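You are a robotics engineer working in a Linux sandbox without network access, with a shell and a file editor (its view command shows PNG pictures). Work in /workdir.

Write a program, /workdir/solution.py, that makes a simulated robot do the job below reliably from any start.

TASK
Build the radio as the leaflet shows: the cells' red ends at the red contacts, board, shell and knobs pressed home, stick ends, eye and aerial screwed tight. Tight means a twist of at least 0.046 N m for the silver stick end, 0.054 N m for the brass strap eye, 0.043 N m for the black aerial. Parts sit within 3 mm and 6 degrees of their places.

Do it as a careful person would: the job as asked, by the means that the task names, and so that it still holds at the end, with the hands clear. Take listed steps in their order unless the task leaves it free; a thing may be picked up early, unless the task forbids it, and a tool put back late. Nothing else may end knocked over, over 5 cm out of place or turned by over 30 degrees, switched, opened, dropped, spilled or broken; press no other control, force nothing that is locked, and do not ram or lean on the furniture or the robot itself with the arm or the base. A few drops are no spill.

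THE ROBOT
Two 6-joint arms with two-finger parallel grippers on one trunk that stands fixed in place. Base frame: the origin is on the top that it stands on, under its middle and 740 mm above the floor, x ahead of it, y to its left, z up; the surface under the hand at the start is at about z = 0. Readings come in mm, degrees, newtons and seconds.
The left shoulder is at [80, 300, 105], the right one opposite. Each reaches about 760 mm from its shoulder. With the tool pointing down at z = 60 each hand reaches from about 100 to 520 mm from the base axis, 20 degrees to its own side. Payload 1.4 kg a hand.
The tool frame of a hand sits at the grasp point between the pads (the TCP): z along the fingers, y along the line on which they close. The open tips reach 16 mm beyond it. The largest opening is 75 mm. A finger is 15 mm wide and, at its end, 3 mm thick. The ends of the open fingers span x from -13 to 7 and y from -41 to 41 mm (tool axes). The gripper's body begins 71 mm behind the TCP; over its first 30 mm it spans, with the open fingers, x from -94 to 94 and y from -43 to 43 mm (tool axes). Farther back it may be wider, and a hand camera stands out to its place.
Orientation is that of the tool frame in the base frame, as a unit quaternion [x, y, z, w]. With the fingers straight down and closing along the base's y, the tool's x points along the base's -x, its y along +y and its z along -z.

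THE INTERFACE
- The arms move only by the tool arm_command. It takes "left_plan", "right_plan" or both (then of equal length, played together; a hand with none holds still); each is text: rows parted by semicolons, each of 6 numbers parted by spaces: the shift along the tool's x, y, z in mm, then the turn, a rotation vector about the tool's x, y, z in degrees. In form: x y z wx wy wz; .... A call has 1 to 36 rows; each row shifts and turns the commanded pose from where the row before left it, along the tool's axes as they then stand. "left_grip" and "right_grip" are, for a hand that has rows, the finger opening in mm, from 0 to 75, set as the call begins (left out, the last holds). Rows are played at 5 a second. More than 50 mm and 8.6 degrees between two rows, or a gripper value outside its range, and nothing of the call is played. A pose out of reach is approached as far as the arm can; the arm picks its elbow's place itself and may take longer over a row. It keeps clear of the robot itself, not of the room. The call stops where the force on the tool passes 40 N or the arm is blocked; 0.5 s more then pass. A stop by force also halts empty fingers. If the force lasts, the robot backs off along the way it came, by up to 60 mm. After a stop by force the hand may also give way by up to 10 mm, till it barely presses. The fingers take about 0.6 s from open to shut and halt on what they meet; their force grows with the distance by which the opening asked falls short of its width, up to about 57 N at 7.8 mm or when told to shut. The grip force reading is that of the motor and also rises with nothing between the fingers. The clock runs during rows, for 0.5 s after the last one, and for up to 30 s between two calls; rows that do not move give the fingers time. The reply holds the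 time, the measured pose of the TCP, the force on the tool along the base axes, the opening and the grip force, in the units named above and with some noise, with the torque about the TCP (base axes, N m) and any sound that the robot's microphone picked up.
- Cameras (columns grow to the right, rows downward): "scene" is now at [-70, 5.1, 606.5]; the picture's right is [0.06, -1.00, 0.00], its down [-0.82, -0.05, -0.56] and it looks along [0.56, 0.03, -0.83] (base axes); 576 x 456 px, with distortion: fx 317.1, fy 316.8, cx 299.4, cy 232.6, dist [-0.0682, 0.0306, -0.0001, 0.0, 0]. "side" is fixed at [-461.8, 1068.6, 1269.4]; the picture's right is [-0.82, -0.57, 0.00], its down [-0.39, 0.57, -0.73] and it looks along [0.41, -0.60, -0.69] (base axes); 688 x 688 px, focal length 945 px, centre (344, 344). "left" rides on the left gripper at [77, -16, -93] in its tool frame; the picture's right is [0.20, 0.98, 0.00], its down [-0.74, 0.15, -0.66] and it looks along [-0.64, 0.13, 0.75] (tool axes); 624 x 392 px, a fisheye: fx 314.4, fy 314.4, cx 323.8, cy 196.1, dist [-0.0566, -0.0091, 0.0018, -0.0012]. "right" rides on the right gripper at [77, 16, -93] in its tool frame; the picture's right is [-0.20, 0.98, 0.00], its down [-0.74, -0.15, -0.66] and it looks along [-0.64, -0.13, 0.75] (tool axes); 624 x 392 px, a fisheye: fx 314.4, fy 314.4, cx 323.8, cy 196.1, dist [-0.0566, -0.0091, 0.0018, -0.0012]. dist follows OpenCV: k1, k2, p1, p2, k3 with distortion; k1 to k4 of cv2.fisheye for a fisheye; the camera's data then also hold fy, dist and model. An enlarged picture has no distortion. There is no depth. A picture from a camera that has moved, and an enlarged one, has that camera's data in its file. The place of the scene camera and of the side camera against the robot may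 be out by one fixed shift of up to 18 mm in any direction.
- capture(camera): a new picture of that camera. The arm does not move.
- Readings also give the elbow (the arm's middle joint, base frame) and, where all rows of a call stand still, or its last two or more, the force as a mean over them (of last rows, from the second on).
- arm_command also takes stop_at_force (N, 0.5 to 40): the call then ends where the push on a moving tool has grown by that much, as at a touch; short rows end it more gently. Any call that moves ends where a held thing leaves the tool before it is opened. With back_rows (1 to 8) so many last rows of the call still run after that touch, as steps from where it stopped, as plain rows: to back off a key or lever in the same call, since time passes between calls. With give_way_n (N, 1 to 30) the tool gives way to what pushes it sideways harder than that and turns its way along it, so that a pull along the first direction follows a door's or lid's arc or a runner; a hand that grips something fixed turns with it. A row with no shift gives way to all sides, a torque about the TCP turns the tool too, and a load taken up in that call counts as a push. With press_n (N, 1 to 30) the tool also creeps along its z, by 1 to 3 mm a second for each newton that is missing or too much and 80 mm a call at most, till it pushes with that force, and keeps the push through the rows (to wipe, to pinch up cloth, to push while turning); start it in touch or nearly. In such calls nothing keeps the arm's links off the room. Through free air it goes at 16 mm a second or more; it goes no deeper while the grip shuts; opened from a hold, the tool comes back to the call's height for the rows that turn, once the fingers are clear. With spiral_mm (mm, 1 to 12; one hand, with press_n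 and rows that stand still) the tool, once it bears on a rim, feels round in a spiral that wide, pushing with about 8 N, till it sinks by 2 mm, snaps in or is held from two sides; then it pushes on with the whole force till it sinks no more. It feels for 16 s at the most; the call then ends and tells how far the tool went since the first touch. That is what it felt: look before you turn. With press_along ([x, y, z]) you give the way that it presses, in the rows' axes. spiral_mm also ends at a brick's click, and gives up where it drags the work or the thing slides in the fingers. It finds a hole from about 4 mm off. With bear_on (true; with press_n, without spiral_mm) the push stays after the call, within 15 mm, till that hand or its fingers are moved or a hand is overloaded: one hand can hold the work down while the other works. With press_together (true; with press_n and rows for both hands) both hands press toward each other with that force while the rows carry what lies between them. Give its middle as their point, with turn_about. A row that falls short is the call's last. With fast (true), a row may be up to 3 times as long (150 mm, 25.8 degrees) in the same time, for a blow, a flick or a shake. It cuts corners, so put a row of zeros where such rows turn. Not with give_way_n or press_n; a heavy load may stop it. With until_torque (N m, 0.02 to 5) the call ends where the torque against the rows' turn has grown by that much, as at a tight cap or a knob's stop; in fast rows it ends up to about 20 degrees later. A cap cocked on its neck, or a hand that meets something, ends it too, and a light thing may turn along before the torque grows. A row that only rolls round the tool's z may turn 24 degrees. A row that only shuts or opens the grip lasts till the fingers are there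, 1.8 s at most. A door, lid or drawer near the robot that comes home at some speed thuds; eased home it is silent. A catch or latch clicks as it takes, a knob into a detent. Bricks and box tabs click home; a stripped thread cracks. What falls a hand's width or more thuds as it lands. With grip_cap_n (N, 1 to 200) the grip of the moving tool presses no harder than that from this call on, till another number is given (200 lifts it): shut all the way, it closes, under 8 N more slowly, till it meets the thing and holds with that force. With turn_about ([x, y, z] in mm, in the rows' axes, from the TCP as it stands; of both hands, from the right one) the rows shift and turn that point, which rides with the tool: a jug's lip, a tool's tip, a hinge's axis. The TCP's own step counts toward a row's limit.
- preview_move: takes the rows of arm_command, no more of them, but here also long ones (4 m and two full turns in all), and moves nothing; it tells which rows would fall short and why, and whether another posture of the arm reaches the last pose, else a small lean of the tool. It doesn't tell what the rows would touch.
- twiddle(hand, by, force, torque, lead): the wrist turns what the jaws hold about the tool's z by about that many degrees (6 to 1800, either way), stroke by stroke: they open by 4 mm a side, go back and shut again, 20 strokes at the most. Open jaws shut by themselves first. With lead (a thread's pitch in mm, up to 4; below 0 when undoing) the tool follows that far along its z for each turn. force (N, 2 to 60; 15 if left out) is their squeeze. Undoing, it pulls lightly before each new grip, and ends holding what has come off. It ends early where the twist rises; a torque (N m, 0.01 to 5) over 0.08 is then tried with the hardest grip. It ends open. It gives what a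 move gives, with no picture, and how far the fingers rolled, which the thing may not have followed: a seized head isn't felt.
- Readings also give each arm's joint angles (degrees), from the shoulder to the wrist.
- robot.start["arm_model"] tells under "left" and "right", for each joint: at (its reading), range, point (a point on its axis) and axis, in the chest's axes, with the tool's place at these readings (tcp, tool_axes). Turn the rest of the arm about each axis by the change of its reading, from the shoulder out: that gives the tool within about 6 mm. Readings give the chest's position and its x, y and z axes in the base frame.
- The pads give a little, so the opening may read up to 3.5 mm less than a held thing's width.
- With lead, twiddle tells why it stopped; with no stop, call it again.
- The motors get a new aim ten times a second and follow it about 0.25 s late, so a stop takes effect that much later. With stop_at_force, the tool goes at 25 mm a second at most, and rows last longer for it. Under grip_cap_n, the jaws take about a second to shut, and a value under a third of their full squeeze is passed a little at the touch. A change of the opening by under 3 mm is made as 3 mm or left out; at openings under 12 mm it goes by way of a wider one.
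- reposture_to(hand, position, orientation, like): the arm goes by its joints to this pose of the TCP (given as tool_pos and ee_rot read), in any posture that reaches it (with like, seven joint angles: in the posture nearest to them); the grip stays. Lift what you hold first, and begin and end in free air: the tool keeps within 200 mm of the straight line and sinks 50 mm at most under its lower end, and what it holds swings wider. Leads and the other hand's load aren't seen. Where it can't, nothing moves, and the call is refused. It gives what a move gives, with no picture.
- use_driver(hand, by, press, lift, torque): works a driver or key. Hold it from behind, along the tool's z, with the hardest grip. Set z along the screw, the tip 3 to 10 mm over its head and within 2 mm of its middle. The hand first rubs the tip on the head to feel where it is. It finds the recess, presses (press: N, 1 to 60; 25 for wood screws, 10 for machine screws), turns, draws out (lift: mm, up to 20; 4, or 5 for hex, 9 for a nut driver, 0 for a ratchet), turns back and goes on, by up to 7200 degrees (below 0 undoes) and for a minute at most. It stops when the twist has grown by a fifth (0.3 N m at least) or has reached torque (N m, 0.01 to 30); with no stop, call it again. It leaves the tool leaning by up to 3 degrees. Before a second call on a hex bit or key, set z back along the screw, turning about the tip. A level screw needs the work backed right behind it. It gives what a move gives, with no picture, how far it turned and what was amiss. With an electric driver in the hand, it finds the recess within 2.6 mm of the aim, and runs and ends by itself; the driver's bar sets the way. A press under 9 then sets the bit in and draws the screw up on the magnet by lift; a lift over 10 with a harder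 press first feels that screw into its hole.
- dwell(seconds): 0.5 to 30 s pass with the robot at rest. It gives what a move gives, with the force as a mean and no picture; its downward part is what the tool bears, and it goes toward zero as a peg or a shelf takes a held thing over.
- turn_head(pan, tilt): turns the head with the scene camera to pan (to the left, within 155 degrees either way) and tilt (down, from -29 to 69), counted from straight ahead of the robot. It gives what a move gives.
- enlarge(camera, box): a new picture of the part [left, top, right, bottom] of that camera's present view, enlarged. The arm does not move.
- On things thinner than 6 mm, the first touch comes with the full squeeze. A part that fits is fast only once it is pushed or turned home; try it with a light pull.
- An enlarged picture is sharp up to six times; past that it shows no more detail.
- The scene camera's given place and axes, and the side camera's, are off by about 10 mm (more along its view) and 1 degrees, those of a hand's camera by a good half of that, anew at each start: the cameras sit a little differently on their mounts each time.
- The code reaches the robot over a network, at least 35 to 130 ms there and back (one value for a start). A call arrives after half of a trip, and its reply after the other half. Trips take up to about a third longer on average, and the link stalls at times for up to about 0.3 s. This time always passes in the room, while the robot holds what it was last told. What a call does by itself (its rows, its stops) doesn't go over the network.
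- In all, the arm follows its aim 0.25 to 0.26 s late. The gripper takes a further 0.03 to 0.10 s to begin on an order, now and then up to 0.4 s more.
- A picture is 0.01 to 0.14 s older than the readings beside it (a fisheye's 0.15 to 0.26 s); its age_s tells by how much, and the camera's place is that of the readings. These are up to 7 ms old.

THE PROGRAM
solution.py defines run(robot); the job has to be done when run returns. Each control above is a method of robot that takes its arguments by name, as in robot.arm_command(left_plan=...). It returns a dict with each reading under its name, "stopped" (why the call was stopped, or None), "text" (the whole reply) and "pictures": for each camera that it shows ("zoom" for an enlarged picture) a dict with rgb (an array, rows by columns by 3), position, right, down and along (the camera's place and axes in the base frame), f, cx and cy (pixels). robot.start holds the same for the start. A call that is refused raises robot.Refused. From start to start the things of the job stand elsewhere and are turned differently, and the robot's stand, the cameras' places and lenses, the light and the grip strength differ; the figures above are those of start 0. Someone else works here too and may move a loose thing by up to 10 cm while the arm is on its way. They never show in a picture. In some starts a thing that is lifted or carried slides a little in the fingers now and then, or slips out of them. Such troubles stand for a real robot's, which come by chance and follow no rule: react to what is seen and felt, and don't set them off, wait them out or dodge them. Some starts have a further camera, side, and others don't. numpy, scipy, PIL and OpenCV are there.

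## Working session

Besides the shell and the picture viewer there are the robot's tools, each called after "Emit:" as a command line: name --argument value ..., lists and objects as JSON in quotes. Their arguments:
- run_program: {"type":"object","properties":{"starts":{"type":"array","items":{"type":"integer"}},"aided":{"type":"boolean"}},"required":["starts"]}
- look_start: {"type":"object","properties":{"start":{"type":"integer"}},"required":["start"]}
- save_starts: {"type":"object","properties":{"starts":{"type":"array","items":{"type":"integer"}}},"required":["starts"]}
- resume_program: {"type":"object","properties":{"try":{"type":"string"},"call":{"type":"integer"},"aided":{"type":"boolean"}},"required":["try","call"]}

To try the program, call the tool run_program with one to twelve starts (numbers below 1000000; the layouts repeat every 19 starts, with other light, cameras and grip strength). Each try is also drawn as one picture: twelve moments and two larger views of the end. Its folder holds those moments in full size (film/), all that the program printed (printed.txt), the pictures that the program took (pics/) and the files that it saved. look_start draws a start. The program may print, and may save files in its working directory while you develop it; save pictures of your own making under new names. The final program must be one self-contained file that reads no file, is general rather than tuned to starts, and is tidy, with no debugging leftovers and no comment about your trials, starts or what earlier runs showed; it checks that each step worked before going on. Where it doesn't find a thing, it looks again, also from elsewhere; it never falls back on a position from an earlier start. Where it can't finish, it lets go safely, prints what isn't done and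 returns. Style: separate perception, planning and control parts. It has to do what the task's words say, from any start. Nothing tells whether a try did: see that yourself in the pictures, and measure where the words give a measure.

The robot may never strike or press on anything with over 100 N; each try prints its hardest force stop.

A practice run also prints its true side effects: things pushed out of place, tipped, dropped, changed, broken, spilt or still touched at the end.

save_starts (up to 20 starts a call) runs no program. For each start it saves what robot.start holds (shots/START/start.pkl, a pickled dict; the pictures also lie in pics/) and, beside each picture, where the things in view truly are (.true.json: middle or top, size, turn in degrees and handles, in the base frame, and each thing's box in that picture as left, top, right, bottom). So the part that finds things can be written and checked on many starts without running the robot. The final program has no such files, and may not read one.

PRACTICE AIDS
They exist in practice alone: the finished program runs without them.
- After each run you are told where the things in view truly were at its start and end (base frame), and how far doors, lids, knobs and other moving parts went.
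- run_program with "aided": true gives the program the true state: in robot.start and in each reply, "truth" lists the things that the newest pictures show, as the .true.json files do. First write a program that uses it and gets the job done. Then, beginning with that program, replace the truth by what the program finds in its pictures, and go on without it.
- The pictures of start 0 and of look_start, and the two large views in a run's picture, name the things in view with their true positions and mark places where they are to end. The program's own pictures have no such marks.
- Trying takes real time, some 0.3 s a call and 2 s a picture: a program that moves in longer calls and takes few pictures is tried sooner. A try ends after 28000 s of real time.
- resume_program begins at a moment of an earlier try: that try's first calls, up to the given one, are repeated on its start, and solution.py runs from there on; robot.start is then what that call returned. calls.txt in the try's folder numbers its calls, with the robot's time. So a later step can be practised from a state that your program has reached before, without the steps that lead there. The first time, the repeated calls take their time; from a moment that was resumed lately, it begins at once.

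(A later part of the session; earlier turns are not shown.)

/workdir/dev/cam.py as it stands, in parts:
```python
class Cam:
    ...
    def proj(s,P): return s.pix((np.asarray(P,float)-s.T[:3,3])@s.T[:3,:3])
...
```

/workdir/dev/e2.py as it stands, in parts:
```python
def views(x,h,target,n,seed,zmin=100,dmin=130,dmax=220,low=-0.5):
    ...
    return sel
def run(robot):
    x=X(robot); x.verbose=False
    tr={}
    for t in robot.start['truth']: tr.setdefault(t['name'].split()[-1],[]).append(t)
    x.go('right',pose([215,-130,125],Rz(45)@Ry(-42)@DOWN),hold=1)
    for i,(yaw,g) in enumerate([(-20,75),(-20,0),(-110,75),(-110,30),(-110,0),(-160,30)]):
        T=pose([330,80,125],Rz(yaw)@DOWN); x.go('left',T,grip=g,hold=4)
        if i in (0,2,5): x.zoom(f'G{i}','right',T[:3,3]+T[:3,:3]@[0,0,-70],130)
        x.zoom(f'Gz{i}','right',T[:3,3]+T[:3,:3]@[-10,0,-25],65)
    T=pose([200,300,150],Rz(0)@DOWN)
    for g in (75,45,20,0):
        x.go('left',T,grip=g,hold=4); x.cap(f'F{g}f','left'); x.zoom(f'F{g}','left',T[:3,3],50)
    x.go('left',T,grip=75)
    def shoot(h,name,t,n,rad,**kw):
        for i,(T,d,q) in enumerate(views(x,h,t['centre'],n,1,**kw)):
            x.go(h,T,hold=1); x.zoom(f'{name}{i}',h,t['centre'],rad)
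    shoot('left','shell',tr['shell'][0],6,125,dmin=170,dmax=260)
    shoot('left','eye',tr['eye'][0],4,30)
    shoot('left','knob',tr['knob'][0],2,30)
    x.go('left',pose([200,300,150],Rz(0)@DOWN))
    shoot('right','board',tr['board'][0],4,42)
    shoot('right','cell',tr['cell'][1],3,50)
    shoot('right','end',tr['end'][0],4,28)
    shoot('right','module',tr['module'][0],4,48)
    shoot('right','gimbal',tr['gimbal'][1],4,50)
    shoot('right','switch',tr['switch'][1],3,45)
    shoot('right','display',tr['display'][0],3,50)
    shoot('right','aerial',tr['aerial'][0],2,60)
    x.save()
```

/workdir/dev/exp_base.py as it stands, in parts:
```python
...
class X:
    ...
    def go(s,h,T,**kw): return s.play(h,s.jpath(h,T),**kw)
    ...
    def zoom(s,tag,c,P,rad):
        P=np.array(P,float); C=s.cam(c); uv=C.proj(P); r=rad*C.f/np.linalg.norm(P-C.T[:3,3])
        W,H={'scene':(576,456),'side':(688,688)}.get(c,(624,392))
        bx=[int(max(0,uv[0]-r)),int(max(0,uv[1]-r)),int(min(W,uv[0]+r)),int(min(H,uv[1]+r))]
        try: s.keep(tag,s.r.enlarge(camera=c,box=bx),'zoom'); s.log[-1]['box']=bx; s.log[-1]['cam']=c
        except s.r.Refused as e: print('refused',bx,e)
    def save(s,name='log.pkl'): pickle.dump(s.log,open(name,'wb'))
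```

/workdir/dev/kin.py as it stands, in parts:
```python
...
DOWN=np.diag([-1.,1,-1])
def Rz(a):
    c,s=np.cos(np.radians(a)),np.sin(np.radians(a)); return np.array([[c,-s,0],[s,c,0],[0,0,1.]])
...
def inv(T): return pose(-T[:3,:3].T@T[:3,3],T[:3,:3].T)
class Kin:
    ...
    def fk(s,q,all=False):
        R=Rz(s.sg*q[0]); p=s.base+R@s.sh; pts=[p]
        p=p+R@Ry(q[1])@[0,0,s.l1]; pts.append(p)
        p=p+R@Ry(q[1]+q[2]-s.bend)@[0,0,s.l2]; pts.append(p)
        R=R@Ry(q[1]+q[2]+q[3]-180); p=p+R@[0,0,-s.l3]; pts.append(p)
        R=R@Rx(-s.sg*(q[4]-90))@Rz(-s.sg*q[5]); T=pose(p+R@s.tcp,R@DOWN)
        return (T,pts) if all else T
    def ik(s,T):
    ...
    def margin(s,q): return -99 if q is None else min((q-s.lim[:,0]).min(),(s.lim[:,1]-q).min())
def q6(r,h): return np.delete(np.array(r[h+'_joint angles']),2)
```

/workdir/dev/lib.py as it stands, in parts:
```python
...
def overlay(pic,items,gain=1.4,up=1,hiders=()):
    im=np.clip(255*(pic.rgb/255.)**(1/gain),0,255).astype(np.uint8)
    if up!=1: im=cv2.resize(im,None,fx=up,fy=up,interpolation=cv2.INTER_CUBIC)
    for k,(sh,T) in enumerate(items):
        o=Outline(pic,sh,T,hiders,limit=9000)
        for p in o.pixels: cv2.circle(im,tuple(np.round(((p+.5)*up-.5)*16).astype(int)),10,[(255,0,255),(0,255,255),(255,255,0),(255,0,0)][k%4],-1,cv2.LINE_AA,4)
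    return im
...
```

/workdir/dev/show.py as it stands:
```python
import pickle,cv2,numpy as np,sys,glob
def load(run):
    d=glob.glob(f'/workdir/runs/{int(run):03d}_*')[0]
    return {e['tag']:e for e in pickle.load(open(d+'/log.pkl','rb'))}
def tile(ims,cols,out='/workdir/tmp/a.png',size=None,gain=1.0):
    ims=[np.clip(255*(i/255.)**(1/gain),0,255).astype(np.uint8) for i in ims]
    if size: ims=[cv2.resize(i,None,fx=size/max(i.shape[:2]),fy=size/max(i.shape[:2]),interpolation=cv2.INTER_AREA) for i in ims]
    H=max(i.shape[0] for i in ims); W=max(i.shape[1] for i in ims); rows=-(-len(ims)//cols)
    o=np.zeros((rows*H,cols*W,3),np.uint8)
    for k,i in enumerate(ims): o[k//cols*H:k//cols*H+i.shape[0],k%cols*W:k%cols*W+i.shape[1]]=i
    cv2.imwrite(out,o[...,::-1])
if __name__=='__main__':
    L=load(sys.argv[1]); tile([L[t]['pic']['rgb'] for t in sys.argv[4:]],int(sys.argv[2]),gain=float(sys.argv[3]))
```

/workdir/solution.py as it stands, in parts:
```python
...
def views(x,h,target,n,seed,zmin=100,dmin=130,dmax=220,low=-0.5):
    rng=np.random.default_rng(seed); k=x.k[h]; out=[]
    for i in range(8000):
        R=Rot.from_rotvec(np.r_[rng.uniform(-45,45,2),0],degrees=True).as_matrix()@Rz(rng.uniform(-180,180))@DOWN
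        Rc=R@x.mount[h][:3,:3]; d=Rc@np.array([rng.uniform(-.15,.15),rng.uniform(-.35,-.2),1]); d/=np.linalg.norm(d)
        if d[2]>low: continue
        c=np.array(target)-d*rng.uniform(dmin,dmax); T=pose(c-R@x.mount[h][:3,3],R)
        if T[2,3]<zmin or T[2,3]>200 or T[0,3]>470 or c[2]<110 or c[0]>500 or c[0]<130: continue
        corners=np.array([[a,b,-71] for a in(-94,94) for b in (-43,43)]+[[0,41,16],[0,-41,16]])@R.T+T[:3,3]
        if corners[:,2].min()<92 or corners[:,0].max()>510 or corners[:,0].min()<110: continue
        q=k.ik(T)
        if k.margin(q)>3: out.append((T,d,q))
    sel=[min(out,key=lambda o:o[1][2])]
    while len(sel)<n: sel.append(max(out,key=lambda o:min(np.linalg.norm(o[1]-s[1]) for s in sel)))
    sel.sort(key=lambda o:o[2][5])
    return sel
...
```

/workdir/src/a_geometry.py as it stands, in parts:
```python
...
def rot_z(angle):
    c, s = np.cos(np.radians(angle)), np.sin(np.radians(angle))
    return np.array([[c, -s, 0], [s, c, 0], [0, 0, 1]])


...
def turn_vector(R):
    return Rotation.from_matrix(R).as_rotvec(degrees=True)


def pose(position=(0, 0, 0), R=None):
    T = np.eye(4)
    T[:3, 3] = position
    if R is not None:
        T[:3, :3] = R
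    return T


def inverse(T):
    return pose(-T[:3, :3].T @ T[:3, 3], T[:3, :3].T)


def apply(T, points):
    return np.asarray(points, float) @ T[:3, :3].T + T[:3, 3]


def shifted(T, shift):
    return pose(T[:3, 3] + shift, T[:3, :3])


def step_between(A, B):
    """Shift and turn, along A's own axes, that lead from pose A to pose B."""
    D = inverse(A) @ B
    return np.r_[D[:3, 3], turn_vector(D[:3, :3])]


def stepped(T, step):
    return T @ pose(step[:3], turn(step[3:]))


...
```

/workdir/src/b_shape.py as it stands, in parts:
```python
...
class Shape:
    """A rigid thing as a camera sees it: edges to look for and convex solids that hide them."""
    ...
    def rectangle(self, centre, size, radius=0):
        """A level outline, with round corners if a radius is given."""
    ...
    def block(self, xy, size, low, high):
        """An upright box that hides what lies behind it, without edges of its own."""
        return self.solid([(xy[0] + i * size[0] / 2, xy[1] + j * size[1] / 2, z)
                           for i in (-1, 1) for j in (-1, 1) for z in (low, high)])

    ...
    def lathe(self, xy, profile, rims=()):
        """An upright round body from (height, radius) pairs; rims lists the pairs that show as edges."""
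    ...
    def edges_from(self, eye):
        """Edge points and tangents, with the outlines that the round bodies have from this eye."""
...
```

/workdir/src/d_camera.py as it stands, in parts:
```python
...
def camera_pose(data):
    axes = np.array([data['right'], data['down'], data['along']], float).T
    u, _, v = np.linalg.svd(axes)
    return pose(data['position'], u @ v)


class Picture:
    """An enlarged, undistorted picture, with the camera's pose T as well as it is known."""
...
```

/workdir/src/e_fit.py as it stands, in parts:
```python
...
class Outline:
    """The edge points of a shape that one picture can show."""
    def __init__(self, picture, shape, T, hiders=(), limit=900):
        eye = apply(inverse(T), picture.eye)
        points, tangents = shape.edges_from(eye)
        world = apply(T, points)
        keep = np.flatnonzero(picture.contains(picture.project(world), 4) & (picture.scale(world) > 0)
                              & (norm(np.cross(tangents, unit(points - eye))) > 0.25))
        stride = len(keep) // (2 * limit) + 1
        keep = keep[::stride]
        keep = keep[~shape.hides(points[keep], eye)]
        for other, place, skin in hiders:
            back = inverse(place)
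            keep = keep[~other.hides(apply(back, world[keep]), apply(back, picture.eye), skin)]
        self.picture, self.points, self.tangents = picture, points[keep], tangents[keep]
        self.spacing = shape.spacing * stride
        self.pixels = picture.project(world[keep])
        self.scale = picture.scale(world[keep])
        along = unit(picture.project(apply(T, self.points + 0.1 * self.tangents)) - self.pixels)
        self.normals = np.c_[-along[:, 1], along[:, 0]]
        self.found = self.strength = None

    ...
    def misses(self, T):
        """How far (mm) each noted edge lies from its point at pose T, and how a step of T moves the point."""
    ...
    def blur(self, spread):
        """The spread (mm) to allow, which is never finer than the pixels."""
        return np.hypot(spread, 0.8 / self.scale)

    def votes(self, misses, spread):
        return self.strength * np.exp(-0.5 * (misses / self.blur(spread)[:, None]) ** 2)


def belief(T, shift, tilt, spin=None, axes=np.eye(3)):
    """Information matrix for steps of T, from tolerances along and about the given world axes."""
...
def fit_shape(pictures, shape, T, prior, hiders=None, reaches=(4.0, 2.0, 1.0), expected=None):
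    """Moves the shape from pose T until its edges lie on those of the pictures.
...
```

View /workdir/tmp/a.png

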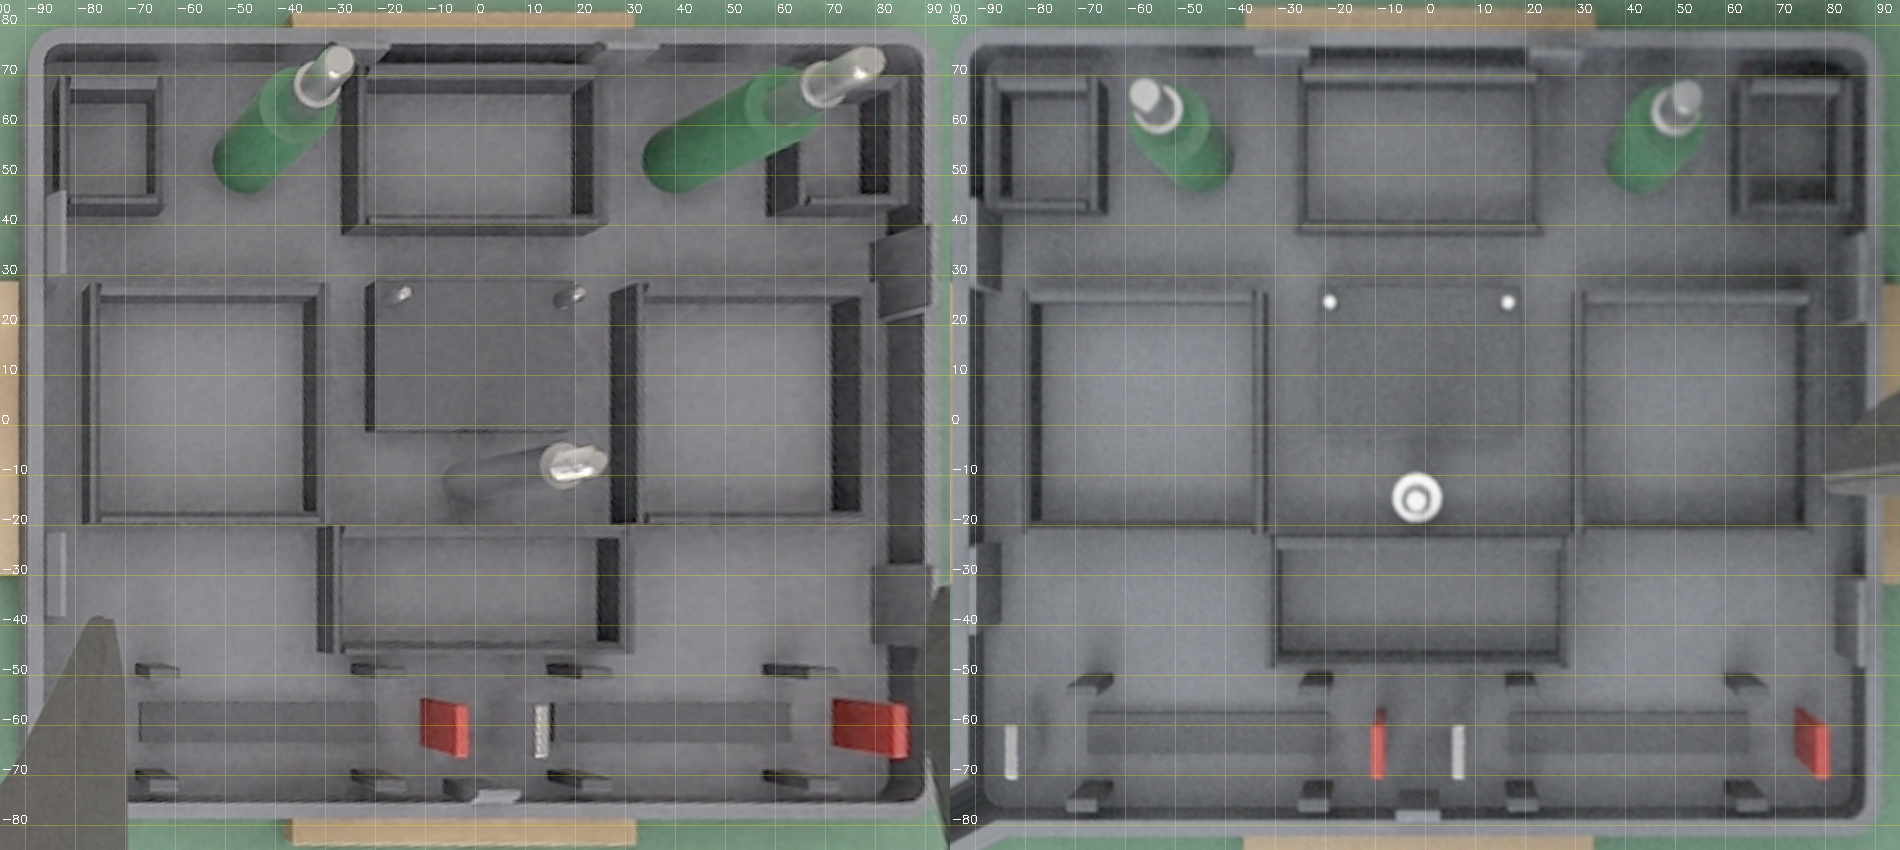

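```bash
cd /workdir; python3 - <<'EOF'
import re
s=open('src/e_fit.py').read()
s=s.replace("        self.picture, self.points, self.tangents = picture, points[keep], tangents[keep]\n","        self.picture, self.chosen, self.points, self.tangents = picture, keep, points[keep], tangents[keep]\n")
open('src/e_fit.py','w').write(s)
EOF
cat >> dev/lib.py <<'EOF'
def bundle(pics,poses,model,p,free,hiders=None,reaches=(2,1.5,1,.7,.5),sig=1.0,prior=None,verbose=True):
    """joint fit of shape parameters and one pose per picture"""
    p=dict(p); p0=dict(p); poses=list(poses); n=len(free); exp=list(poses)
    for reach in reaches:
        sh=model(p); pert=[model({**p,k:p[k]+1e-3}) for k in free]
        outs=[]; S=[]
        for i,(pic,T) in enumerate(zip(pics,poses)):
            o=Outline(pic,sh,T,hiders[i] if hiders else (),limit=3000).search(reach); eye=apply(inverse(T),pic.eye); outs.append(o)
            base=sh.edges_from(eye)[0]; D=[]
            for q in pert:
                e=q.edges_from(eye)[0]; D.append((e-base)[o.chosen]/1e-3 if e.shape==base.shape else 0*o.points)
            S.append(np.array(D))
        dp=np.zeros(n); P0=[o.points.copy() for o in outs]
        for spread in reach*np.array([.5,.35,.25,.2,.15,.15]):
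            N=n+6*len(pics); H=np.zeros((N,N)); g=np.zeros(N)
            H[:n,:n]=np.eye(n)/sig**2; g[:n]=-(np.array([p[k]-p0[k] for k in free])+dp)/sig**2
            for i,o in enumerate(outs):
                o.points=P0[i]+np.tensordot(dp,S[i],1); m,J=o.misses(poses[i]); v=o.votes(m,spread); v/=v.sum(1,keepdims=True)+.25; v*=(o.spacing/5/o.blur(max(spread/2,.12))**2)[:,None]
                JJ=np.c_[np.einsum('knj,nj->nk',S[i],J[:,:3]),J]; ix=np.r_[np.arange(n),n+6*i+np.arange(6)]
                H[np.ix_(ix,ix)]+=(JJ.T*v.sum(1))@JJ; g[ix]+=JJ.T@(v*m).sum(1)
                Pr=belief(exp[i],*(prior or (8,4))); H[np.ix_(ix[n:],ix[n:])]+=Pr; g[ix[n:]]-=Pr@step_between(exp[i],poses[i])
            d=np.linalg.solve(H,g); dp+=d[:n]; poses=[stepped(T,d[n+6*i:n+6*i+6]) for i,T in enumerate(poses)]
        for k,v in zip(free,dp): p[k]+=v
    sd=np.sqrt(np.diag(np.linalg.inv(H)))[:n]
    if verbose:
        print('  '.join(f'{k}={p[k]:.2f}({s:.2f})' for k,s in zip(free,sd)))
        print('support',np.array([o.votes(o.misses(T)[0],.25).max(1).mean() for o,T in zip(outs,poses)]))
    return p,poses
EOF
cat > tmp/t4.py <<'EOF'
exec(open('/workdir/dev/lib.py').read())
import pickle
L=load(5); P=pickle.load(open('tmp/poses.pkl','rb'))
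TJ=pose([310,40,8],rot_z(-90))
def pocket(s,xy,size,w,lo,hi):
    a=np.array(size); 
    for z in(lo,hi): s.rectangle(np.r_[xy,z],a).rectangle(np.r_[xy,z],a+2*w)
    for k in(-1,1):
        s.block((xy[0]+k*(a[0]+w)/2,xy[1]),(w,a[1]+2*w),0,hi); s.block((xy[0],xy[1]+k*(a[1]+w)/2),(a[0]+2*w,w),0,hi)
def model(p):
    s=Shape(2.0); h=p['h']; w=p['w']; fl=p['fl']
    s.rectangle([0,0,h],(180,156),p['r']).rectangle([0,0,h],(180-2*w,156-2*w),p['r']-w).rectangle([0,0,p['bot']],(180,156),p['r'])
    s.block((0,0),(176,152),0,fl)
    for k in(-1,1):
        s.block((k*(90-w/2),0),(w,146),0,h); s.block((0,k*(78-w/2)),(170,w),0,h)
        s.box((k*p['jx'],0),(p['jw'],p['jl']),0,p['jh']); s.box((0,k*p['jy']),(p['jl2'],p['jw']),0,p['jh'])
        s.lathe((k*p['px'],p['py']),[(fl,p['pr']),(p['ph'],p['pr']),(p['ph'],p['pr2']),(p['ph2'],p['pr2']),(p['ph2'],p['pr3']),(p['pt']-1,p['pr3']),(p['pt'],p['pr4'])],(0,1,3,6))
        pocket(s,(k*p['gx'],p['gy']),(42+p['gc'],42+p['gc']),p['pw'],fl,p['gh'])
        pocket(s,(k*p['sx'],p['sy']),(16+p['sc'],20+p['sc']),p['pw'],fl,p['sh'])
        s.lathe((k*p['bx'],p['by']),[(p['bh'],p['br']),(p['bt']-1,p['br']),(p['bt'],p['br2'])],(2,))
        s.box((k*p['cx'],p['cyy']),(p['cl'],p['cw']),fl,p['chh'])
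        for j in(-1,1):
            s.box((k*p['cx']+j*p['kx'],p['cyy']),(p['kw'],p['kl']),fl,p['kh'])
            for i in(-1,1): s.box((k*p['cx']+j*p['qx'],p['cyy']+i*p['qy']),(p['qw'],p['ql']),fl,p['qh'])
    pocket(s,(0,p['my']),(44+p['mc'],26+p['mc']),p['pw'],fl,p['mh'])
    pocket(s,(0,p['dy']),(54+p['dc'],20+p['dc']),p['pw'],fl,p['dh'])
    s.box((0,p['ay']),(p['aw'],p['al']),fl,p['bh'])
    s.lathe((0,p['cy']),[(fl,p['cr']),(p['ch'],p['cr']),(p['ch'],p['cr2']),(p['ct']-1,p['cr2']),(p['ct'],p['cr3'])],(1,4))
    return s
p=dict(h=14,r=8,w=3,fl=3,bot=0,jx=93.5,jy=81.5,jw=6,jl=60,jl2=70,jh=6,px=44,py=55,pr=6.5,ph=30,pr2=4,ph2=39,pr3=3,pt=48,pr4=2.3,gx=54,gy=4,gc=1.5,pw=2,gh=11,sx=73,sy=56,sc=1.5,sh=11,
 bx=17,by=25,bh=7,br=1.5,bt=14,br2=1,cx=41,cyy=-60,cl=46,cw=8,chh=5,kx=34,kw=2,kl=10,kh=21,qx=20,qy=10.5,qw=5,ql=2,qh=18,my=55,mc=1.5,mh=11,dy=-33,dc=1.5,dh=11,ay=14,aw=40,al=30,cy=-12,cr=4,ch=39,cr2=2.5,ct=47,cr3=1.7)
if __name__=='__main__':
  tags=list(P); pics=[Picture(L[t]['pic']) for t in tags]
  def search(sh):
    poses=[]
    for t,pic in zip(tags,pics):
        best=None
        for d in [(0,0,0)]+list(itertools.product((-4,4),(-4,4),(-4,0))):
            T0=shifted(pose([310,42,5],rot_z(-90)),np.array(d))
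            f=fit_shape([pic],sh,T0,belief(T0,8,3),reaches=(8,4,2,1))
            if best is None or f.support>best.support: best=f
        poses.append(best.T); print(t,step_between(TJ,best.T),round(best.support,2))
    return poses
  poses=search(model(p))
  p,poses=bundle(pics,poses,model,p,[k for k in p if k!='h'],reaches=(3,3,2,2,1.5,1,1),sig=2)
  pickle.dump((p,dict(zip(tags,poses))),open('tmp/back.pkl','wb'))
  sh=model(p); tile([overlay(pics[i],[(sh,poses[i])],up=1.5) for i in (2,6)],2)
EOF
time python3 tmp/t4.py
```

```text
L0 [ 2.16 -3.07 -9.17 -2.78 -1.4  -0.88] 0.56
L1 [-0.9  -3.92 -3.53 -2.49 -0.72  0.76] 0.55
L2 [-13.1   -1.5  -10.48  -2.21   0.36   1.24] 0.59
L3 [ 0.15 -0.67 -1.33 -0.59 -0.97  0.59] 0.29
L4 [ 5.2   1.49  0.02 -1.73 -1.46 -0.91] 0.47
L5 [ 1.17  6.68  2.6  -1.98 -2.47  0.76] 0.59
L6 [-5.21  2.64 -3.72 -2.54 -0.51  0.7 ] 0.48
L7 [ 0.76  2.93 -3.92 -0.74 -1.14 -1.35] 0.51
L8 [-2.97  1.47 -1.14 -2.45 -0.61  0.41] 0.56
L9 [ 1.43  5.88  4.4  -0.07 -0.82  0.7 ] 0.43
R0 [ 4.36  5.59  2.45 -0.4  -0.49 -0.04] 0.51
R1 [ 3.85  4.7   3.38 -0.69 -0.18  0.43] 0.49
R2 [ 3.09  0.51  1.05  0.6  -1.48  0.56] 0.39
R3 [-1.1  -2.58  3.84 -0.84  0.94  1.11] 0.45
R4 [-4.37  4.43  3.26 -5.05 -0.31  0.63] 0.47
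R5 [-4.31  2.72  2.2  -0.21  1.38  0.5 ] 0.41
r=7.39(0.10)  w=3.16(0.01)  fl=4.42(0.02)  bot=2.17(0.06)  jx=93.82(0.02)  jy=81.80(0.02)  jw=6.05(0.03)  jl=59.62(0.12)  jl2=69.66(0.11)  jh=7.22(0.04)  px=43.93(0.02)  py=55.10(0.03)  pr=6.70(0.02)  ph=31.91(0.08)  pr2=3.73(0.04)  ph2=39.81(0.10)  pr3=2.79(0.05)  pt=49.02(0.09)  pr4=2.48(0.05)  gx=53.88(0.01)  gy=4.07(0.02)  gc=3.20(0.02)  pw=0.00(0.01)  gh=11.19(0.03)  sx=72.77(0.02)  sy=56.32(0.02)  sc=3.03(0.03)  sh=11.42(0.04)  bx=17.03(0.05)  by=24.86(0.06)  bh=10.49(0.06)  br=0.78(0.06)  bt=16.99(0.10)  br2=0.89(0.05)  cx=41.85(0.02)  cyy=-59.69(0.02)  cl=48.10(0.09)  cw=8.23(0.04)  chh=6.97(0.04)  kx=34.22(0.02)  kw=0.01(0.04)  kl=10.57(0.05)  kh=18.20(0.06)  qx=21.94(0.02)  qy=10.80(0.02)  qw=5.00(2.00)  ql=2.37(0.04)  qh=17.01(0.06)  my=55.30(0.02)  mc=3.04(0.03)  mh=11.35(0.04)  dy=-33.21(0.02)  dc=2.93(0.03)  dh=11.67(0.04)  ay=13.97(0.03)  aw=39.69(0.07)  al=28.75(0.06)  cy=-10.81(0.05)  cr=3.95(0.03)  ch=38.19(0.14)  cr2=2.42(0.07)  ct=47.72(0.13)  cr3=1.45(0.07)
support [0.67 0.67 0.75 0.34 0.68 0.64 0.63 0.67 0.68 0.7  0.72 0.63 0.41 0.65 0.52 0.58]
real	0m42.068s
user	1m8.211s
sys	0m3.225s
```

View /workdir/tmp/a.png

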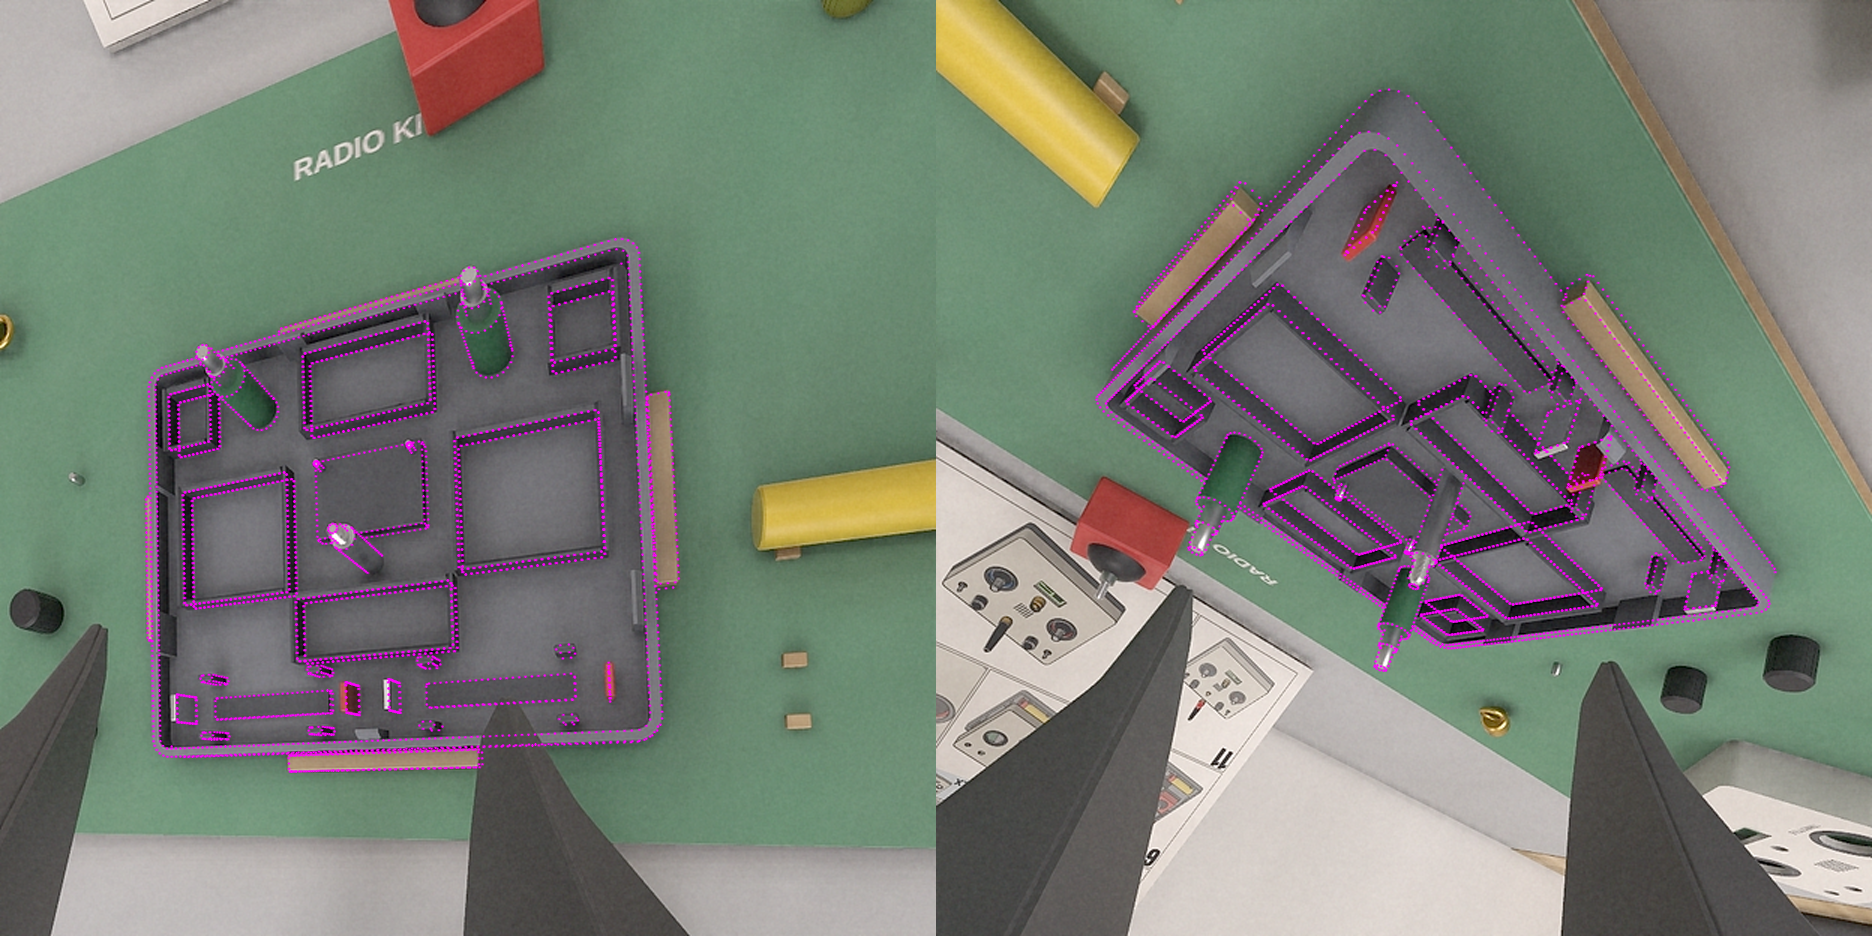

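```bash
cd /workdir; cat > tmp/t5.py <<'EOF'
exec(open('/workdir/dev/lib.py').read())
import pickle, kin
from scipy.optimize import least_squares
L=load(5); p,P=pickle.load(open('tmp/back.pkl','rb'))
TJ=pose([310,40,6],rot_z(-90))
for h,tags in (('left',[f'L{i}' for i in range(10) if i!=3]),('right',['R0','R1','R3','R4','R5'])):
    k=kin.Kin(h); D=[]
    for t in tags:
        C=camera_pose(L[t]['pic']); Ct=TJ@inverse(P[t])@C; q=kin.q6(L[t]['read'],h); F=k.fk(q); M=inverse(F)@C
        D.append((q,Ct,M)); Ft=Ct@inverse(M)
        print(t,q,'mount',M[:3,3],'tool err world',Ft[:3,3]-F[:3,3],turn_vector(Ft[:3,:3]@F[:3,:3].T))
    M=D[0][2]
    def res(x,show=False):
        r=[]
        for q,Ct,_ in D:
            T,pts=k.fk(q,True); g=[np.hypot(*(pts[3]-pts[i])[:2])/300 for i in(0,1)]
            dq=x[:6]+np.array([0,x[12]*g[0],x[13]*g[1],0,0,0])
            e=step_between(stepped(k.fk(q+dq)@M,x[6:12]),Ct); r.append(e*[1,1,1,4,4,4])
            if show: print(e)
        return np.r_[np.ravel(r),x*np.r_[[.2]*6,[.1]*3,[.7]*3,.2,.2]]
    s=least_squares(res,np.zeros(14)); print(s.x); res(s.x,True)
EOF
python3 tmp/t5.py
```

```text
L0 [  61.5  -29.9  141.4   35.7  108.  -113.7] mount [ 77.53 -15.76 -92.77] tool err world [-1.94 -1.12  8.98] [ 1.18 -2.08  0.75]
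L1 [  51.9   21.8   81.2   79.5   94.9 -112.8] mount [ 77.76 -15.47 -93.07] tool err world [-1.86 -4.32  4.36] [ 1.37 -2.86 -0.77]
L2 [  83.3   13.7  104.5   78.   133.5 -111.8] mount [ 77.94 -15.47 -92.45] tool err world [ -4.46 -10.13   7.71] [-0.58 -2.44 -1.24]
L4 [ 43.5 -17.2 122.2  45.7  86.8  -2.4] mount [ 77.34 -15.73 -92.72] tool err world [-5.97  1.86 -0.82] [ 1.39 -2.08  0.73]
L5 [23.9 20.  88.6 73.2 65.8 70.9] mount [ 77.12 -16.99 -92.87] tool err world [-9.46 -2.53 -2.26] [ 1.97 -1.83 -0.77]
L6 [ 69.3  10.3  96.3  70.5 122.4 105.4] mount [ 77.98 -16.33 -92.81] tool err world [-8.02 -5.52 -0.43] [ 0.56 -2.61 -0.58]
L7 [ 41.  -35.7 145.8  22.6  84.6 106.3] mount [ 77.54 -16.16 -92.87] tool err world [-6.11 -2.76  2.3 ] [ 0.96 -1.35  1.2 ]
L8 [ 49.5  22.2  76.8  79.2  99.1 106.8] mount [ 77.28 -16.68 -92.63] tool err world [-6.55 -4.63 -0.03] [ 0.85 -2.44 -0.39]
L9 [ 13.9  20.7  96.   68.5  48.8 113.6] mount [ 78.02 -16.62 -92.97] tool err world [-8.25 -4.89 -2.87] [ 2.73 -1.56 -0.75]
[ 1.77  0.65  3.38 -1.04  2.78  0.79  2.23  0.06 -5.74  0.04 -0.01 -0.21 -0.97 -2.85]
[ 2.4   3.8  -0.81  0.42 -0.62 -0.16]
[-1.52  2.57  3.03  0.24  0.2  -0.07]
[ 1.28 -2.32 -0.66 -0.78  0.15 -0.31]
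[-4.39 -1.54 -1.37 -0.08  0.62  0.45]
[ 1.64 -0.5   0.4   0.16 -0.44 -0.3 ]
[-1.06 -3.12 -0.61 -0.23  0.47  0.75]
[-0.03 -0.44 -2.41 -0.39 -0.11  0.11]
[-1.02  0.01  2.18  0.19  0.54 -0.07]
[ 2.72  1.53  0.18  0.46 -0.8  -0.39]
R0 [  83.     1.2  125.3   32.5  131.1 -112.2] mount [ 77.26  16.07 -94.42] tool err world [-5.99  4.51 -4.06] [ 0.04 -0.61 -0.03]
R1 [  57.5   26.    73.2   72.5   91.8 -109.7] mount [ 76.66  16.17 -93.82] tool err world [-7.38  5.11 -3.6 ] [-0.52 -1.23 -0.43]
R3 [ 52.9  -9.5 116.6  39.2  92.1   8.6] mount [ 77.94  16.71 -94.31] tool err world [-0.54  0.8  -3.31] [-0.85 -1.03 -0.85]
R4 [33.1 28.8 74.5 72.5 67.9 79.8] mount [ 78.27  15.31 -94.05] tool err world [-6.11 -4.05 -2.67] [-0.25 -1.27 -0.44]
R5 [ 72.3  17.7  84.5  65.5 122.6  84.5] mount [ 77.74  15.61 -94.12] tool err world [-3.36 -2.1  -4.56] [-0.77 -0.8  -0.51]
[ 1.1   2.03  2.23 -0.75  1.14  0.88 -3.03  1.48  2.2  -0.07 -0.27  0.04 -2.03 -1.21]
[-2.52 -0.43 -0.8  -0.11  0.06  0.12]
[ 1.91  0.54  3.45  0.5  -0.05  0.33]
[ 3.41  0.31 -1.48 -0.64 -0.36 -0.49]
[-3.87  3.23 -1.46  0.38  1.01  0.92]
[ 1.04 -3.64  0.31 -0.13 -0.66 -0.87]
```

```bash
cd /workdir; cat > dev/e3.py <<'EOF'
def run(robot):
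    x=X(robot); x.verbose=False; J=np.array([310,190,20.]); h='left'; k=x.k[h]
    x.go('right',pose([230,-250,170],DOWN))
    for i,(T,d,q) in enumerate(views(x,'left',J,6,2,dmin=140,dmax=190,low=-.6)):
        x.go('left',T,hold=1); x.zoom(f'C{i}','left',J,115)
        for j,(a,b) in enumerate(((-42,-48),(42,-48),(42,48),(-42,48))): x.zoom(f'C{i}_{j}','left',J+[a,b,0],48)
    T0=pose([370,190,115],Rz(-20)@DOWN); q0=k.ik(T0); print(q0)
    for j in range(6):
        for s in(1,-1):
            q=q0.copy(); q[j]+=s*(4 if j<3 else 7); q[3]=min(q[3],87.5)
            x.go(h,k.fk(q)); x.go(h,T0,hold=2); x.zoom(f'H{j}{"+" if s>0 else "-"}',h,J,115)
    rng=np.random.default_rng(3); n=0
    while n<24:
        R=Rot.from_rotvec(np.r_[rng.normal(0,12,2),0],degrees=True).as_matrix()@Rz(rng.uniform(-150,100))@DOWN
        T=pose(J+[*rng.uniform(-130,130,2),rng.uniform(85,150)],R)
        uv=Cam(x.lens[h],T@x.mount[h]).proj(J)
        if k.margin(k.ik(T))<2 or T[0,3]>440 or not(170<uv[0]<460 and 70<uv[1]<190): continue
        x.go(h,T,hold=1); x.zoom(f'W{n}',h,J,125); n+=1
    x.save()
EOF
python3 - <<'EOF'
s=open('/workdir/dev/e2.py').read(); open('/workdir/dev/views.py','w').write(s[:s.index('def run(')])
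EOF
cat dev/kin.py dev/cam.py dev/exp_base.py dev/views.py dev/e3.py > solution.py
```

```text
(no output)
```

Emit:
run_program --starts '[9]'

```text
start 9: the program crashed; ended at 2 s after 1 calls; force stops 0; side effects: none; picture: runs/007_start9/film.png
truly, at the start (base frame, mm): yellow cell middle [250.0, 40.0, 17.0], turned -90.0 degrees; yellow cell middle [300.0, 40.0, 17.0], turned -90.0 degrees; black display middle [421.0, -41.0, 22.0], turned -71.0 degrees; purple radio module middle [267.0, -224.0, 30.0], turned -42.0 degrees; red gimbal middle [495.0, 146.0, 32.0], turned 14.0 degrees; orange switch middle [350.0, -196.0, 32.0], turned 77.0 degrees; blue gimbal middle [490.0, -100.0, 32.0], turned 50.0 degrees; orange switch middle [424.0, -121.0, 32.0], turned -17.0 degrees; green main board middle [310.0, -35.0, 15.0], turned 68.0 degrees; white front shell middle [310.0, 553.0, 21.0], turned 66.0 degrees; silver stick end middle [345.0, -134.0, 14.0], turned 144.0 degrees; black knob middle [233.0, 353.0, 16.0], turned 4.0 degrees; silver stick end middle [329.0, -245.0, 6.0], turned -91.0 degrees; black knob middle [305.0, 366.0, 16.0], turned 176.0 degrees; brass strap eye middle [355.0, 347.0, 16.0], turned 38.0 degrees; black aerial middle [455.0, 40.0, 48.0], turned -90.0 degrees
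truly, at the end (base frame, mm): yellow cell middle [250.0, 40.0, 17.0], turned -90.0 degrees; yellow cell middle [300.0, 40.0, 17.0], turned -90.0 degrees; black display middle [421.0, -41.0, 22.0], turned -71.0 degrees; purple radio module middle [267.0, -224.0, 30.0], turned -42.0 degrees; red gimbal middle [495.0, 146.0, 32.0], turned 14.0 degrees; orange switch middle [350.0, -196.0, 32.0], turned 77.0 degrees; blue gimbal middle [490.0, -100.0, 32.0], turned 50.0 degrees; orange switch middle [424.0, -121.0, 32.0], turned -17.0 degrees; green main board middle [310.0, -35.0, 15.0], turned 68.0 degrees; white front shell middle [310.0, 553.0, 21.0], turned 66.0 degrees; silver stick end middle [345.0, -134.0, 14.0], turned 144.0 degrees; black knob middle [233.0, 353.0, 16.0], turned 4.0 degrees; silver stick end middle [329.0, -245.0, 6.0], turned -91.0 degrees; black knob middle [305.0, 366.0, 16.0], turned 176.0 degrees; brass strap eye middle [355.0, 347.0, 16.0], turned 38.0 degrees; black aerial middle [455.0, 40.0, 48.0], turned -90.0 degrees
Traceback (most recent call last):
  File "solution.py", line 126, in run
    for i,(T,d,q) in enumerate(views(x,'left',J,6,2,dmin=140,dmax=190,low=-.6)):
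                               ~~~~~^^^^^^^^^^^^^^^^^^^^^^^^^^^^^^^^^^^^^^^^^^
  File "solution.py", line 119, in views
    sel=[min(out,key=lambda o:o[1][2])]
         ~~~^^^^^^^^^^^^^^^^^^^^^^^^^^
ValueError: min() iterable argument is empty
```

```bash
cd /workdir; python3 dev/show.py 7 3 1.5 C1_0 C1_2 C2_0 C3_1 C4_3 C5_2
```

```text
Traceback (most recent call last):
  File "/workdir/dev/show.py", line 13, in <module>
    L=load(sys.argv[1]); tile([L[t]['pic']['rgb'] for t in sys.argv[4:]],int(sys.argv[2]),gain=float(sys.argv[3]))
  File "/workdir/dev/show.py", line 4, in load
    return {e['tag']:e for e in pickle.load(open(d+'/log.pkl','rb'))}
                                            ~~~~^^^^^^^^^^^^^^^^^^^
FileNotFoundError: [Errno 2] No such file or directory: '/workdir/runs/007_start9/log.pkl'
```

View /workdir/tmp/a.png

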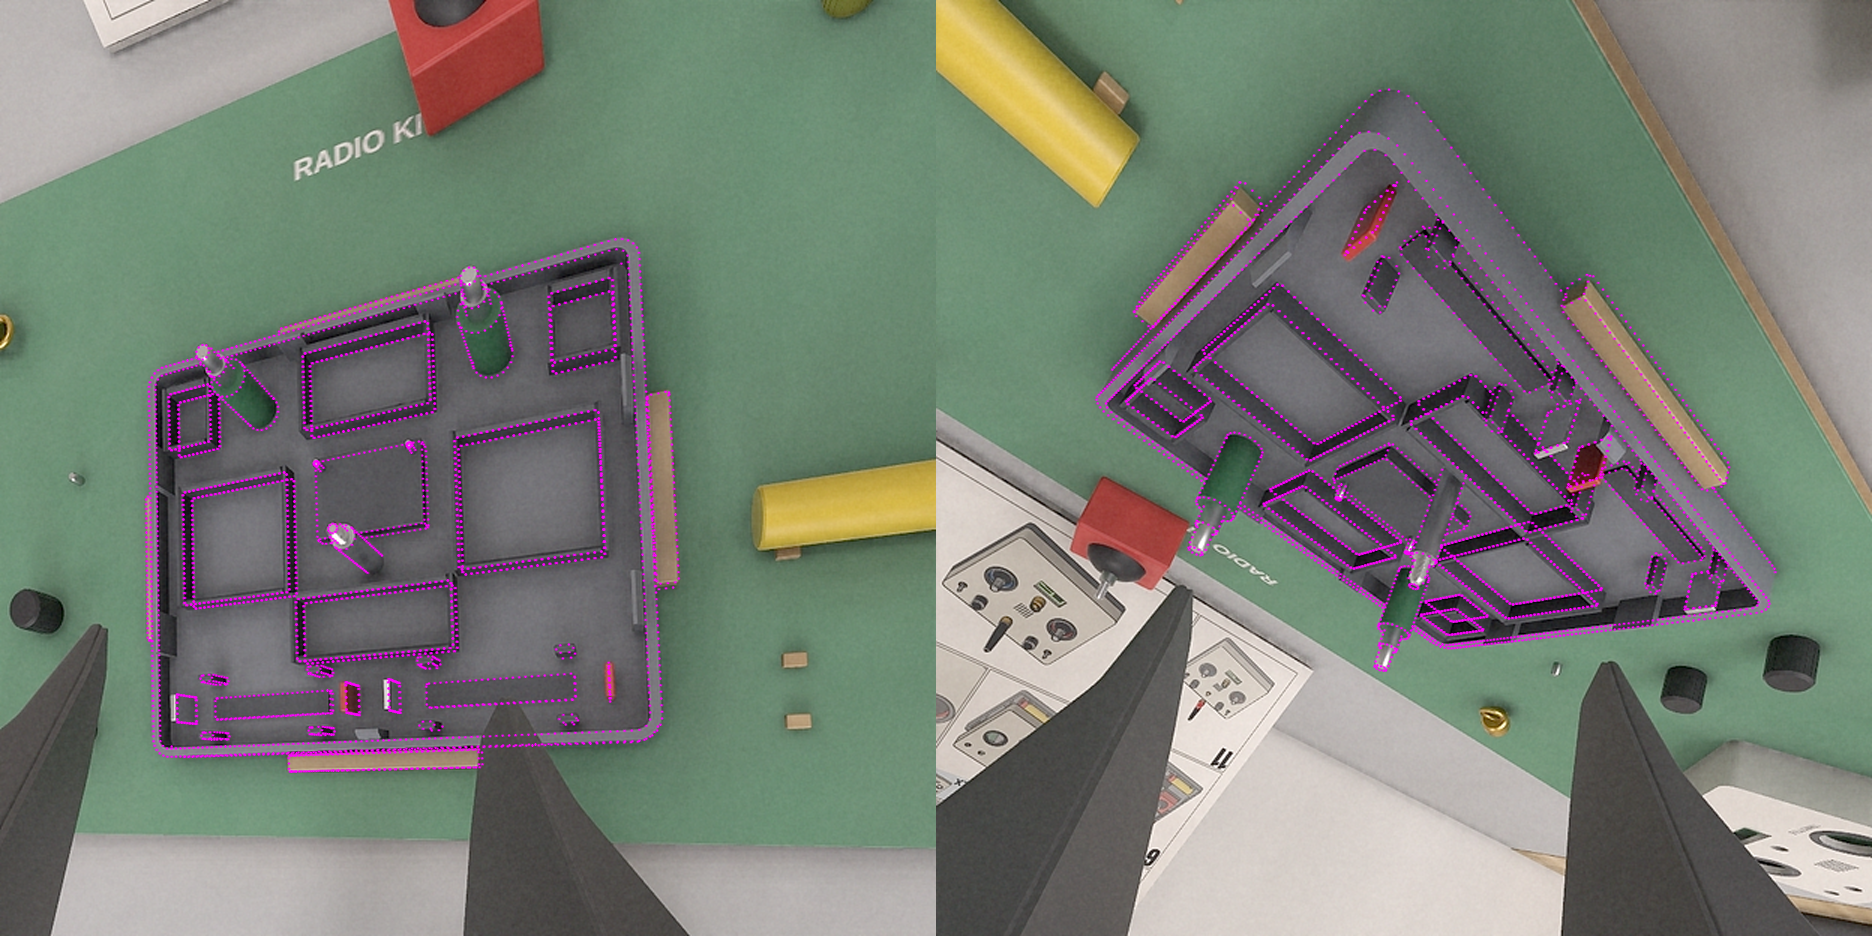

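```bash
cd /workdir; sed -i 's/corners\[:,2\].min()<92/corners[:,2].min()<72/' dev/views.py; sed -i 's/dmin=140,dmax=190,low=-.6/zmin=85,dmin=150,dmax=205,low=-.6/' dev/e3.py; cat dev/kin.py dev/cam.py dev/exp_base.py dev/views.py dev/e3.py > solution.py
python3 - <<'EOF'
exec(open('/workdir/solution.py').read())
class R: start=pickle.load(open('/workdir/shots/9/start.pkl','rb'))
x=X(R)
for T,d,q in views(x,'left',[310,190,20.],6,2,zmin=85,dmin=150,dmax=205,low=-.6): print(T[:3,3].round(),d.round(2))
print(x.k['left'].ik(pose([370,190,115],Rz(-20)@DOWN)))
EOF
```

```text
[344. 197.  97.] [-0.43 -0.39 -0.81]
[311. 230.  98.] [ 0.01 -0.8  -0.61]
[324. 157. 109.] [-0.01 -0.02 -1.  ]
[262. 213.  93.] [ 0.77 -0.18 -0.62]
[283. 170.  93.] [ 0.5   0.62 -0.61]
[325. 171.  98.] [-0.17  0.62 -0.76]
[19.591321   22.4404511  79.89042847 77.66912043 90.         -0.408679  ]
```

Emit:
run_program --starts '[9]' --aided true

```text
start 9: the program ran to its end; ended at 121 s after 121 calls; force stops 0; side effects: none; picture: runs/008_start9/film.png
truly, at the start (base frame, mm): yellow cell middle [250.0, 40.0, 17.0], turned -90.0 degrees; yellow cell middle [300.0, 40.0, 17.0], turned -90.0 degrees; black display middle [421.0, -41.0, 22.0], turned -71.0 degrees; purple radio module middle [267.0, -224.0, 30.0], turned -42.0 degrees; red gimbal middle [495.0, 146.0, 32.0], turned 14.0 degrees; orange switch middle [350.0, -196.0, 32.0], turned 77.0 degrees; blue gimbal middle [490.0, -100.0, 32.0], turned 50.0 degrees; orange switch middle [424.0, -121.0, 32.0], turned -17.0 degrees; green main board middle [310.0, -35.0, 15.0], turned 68.0 degrees; white front shell middle [310.0, 553.0, 21.0], turned 66.0 degrees; silver stick end middle [345.0, -134.0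, 14.0], turned 144.0 degrees; black knob middle [233.0, 353.0, 16.0], turned 4.0 degrees; silver stick end middle [329.0, -245.0, 6.0], turned -91.0 degrees; black knob middle [305.0, 366.0, 16.0], turned 176.0 degrees; brass strap eye middle [355.0, 347.0, 16.0], turned 38.0 degrees; black aerial middle [455.0, 40.0, 48.0], turned -90.0 degrees
truly, at the end (base frame, mm): yellow cell middle [250.0, 40.0, 17.0], turned -90.0 degrees; yellow cell middle [300.0, 40.0, 17.0], turned -90.0 degrees; black display middle [421.0, -41.0, 22.0], turned -71.0 degrees; purple radio module middle [267.0, -224.0, 30.0], turned -42.0 degrees; red gimbal middle [495.0, 146.0, 32.0], turned 14.0 degrees; orange switch middle [350.0, -196.0, 32.0], turned 77.0 degrees; blue gimbal middle [490.0, -100.0, 32.0], turned 50.0 degrees; orange switch middle [424.0, -121.0, 32.0], turned -17.0 degrees; green main board middle [310.0, -35.0, 15.0], turned 68.0 degrees; white front shell middle [310.0, 553.0, 21.0], turned 66.0 degrees; silver stick end middle [345.0, -134.0, 14.0], turned 144.0 degrees; black knob middle [233.0, 353.0, 16.0], turned 4.0 degrees; silver stick end middle [329.0, -245.0, 6.0], turned -91.0 degrees; black knob middle [305.0, 366.0, 16.0], turned 176.0 degrees; brass strap eye middle [355.0, 347.0, 16.0], turned 38.0 degrees; black aerial middle [455.0, 40.0, 48.0], turned -90.0 degrees
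[19.591321   22.4404511  79.89042847 77.66912043 90.         -0.408679  ]
```

```bash
cd /workdir; python3 dev/show.py 8 3 1.5 C1_0 C1_2 C2_0 C3_1 C4_3 C5_2
```

```text
(no output)
```

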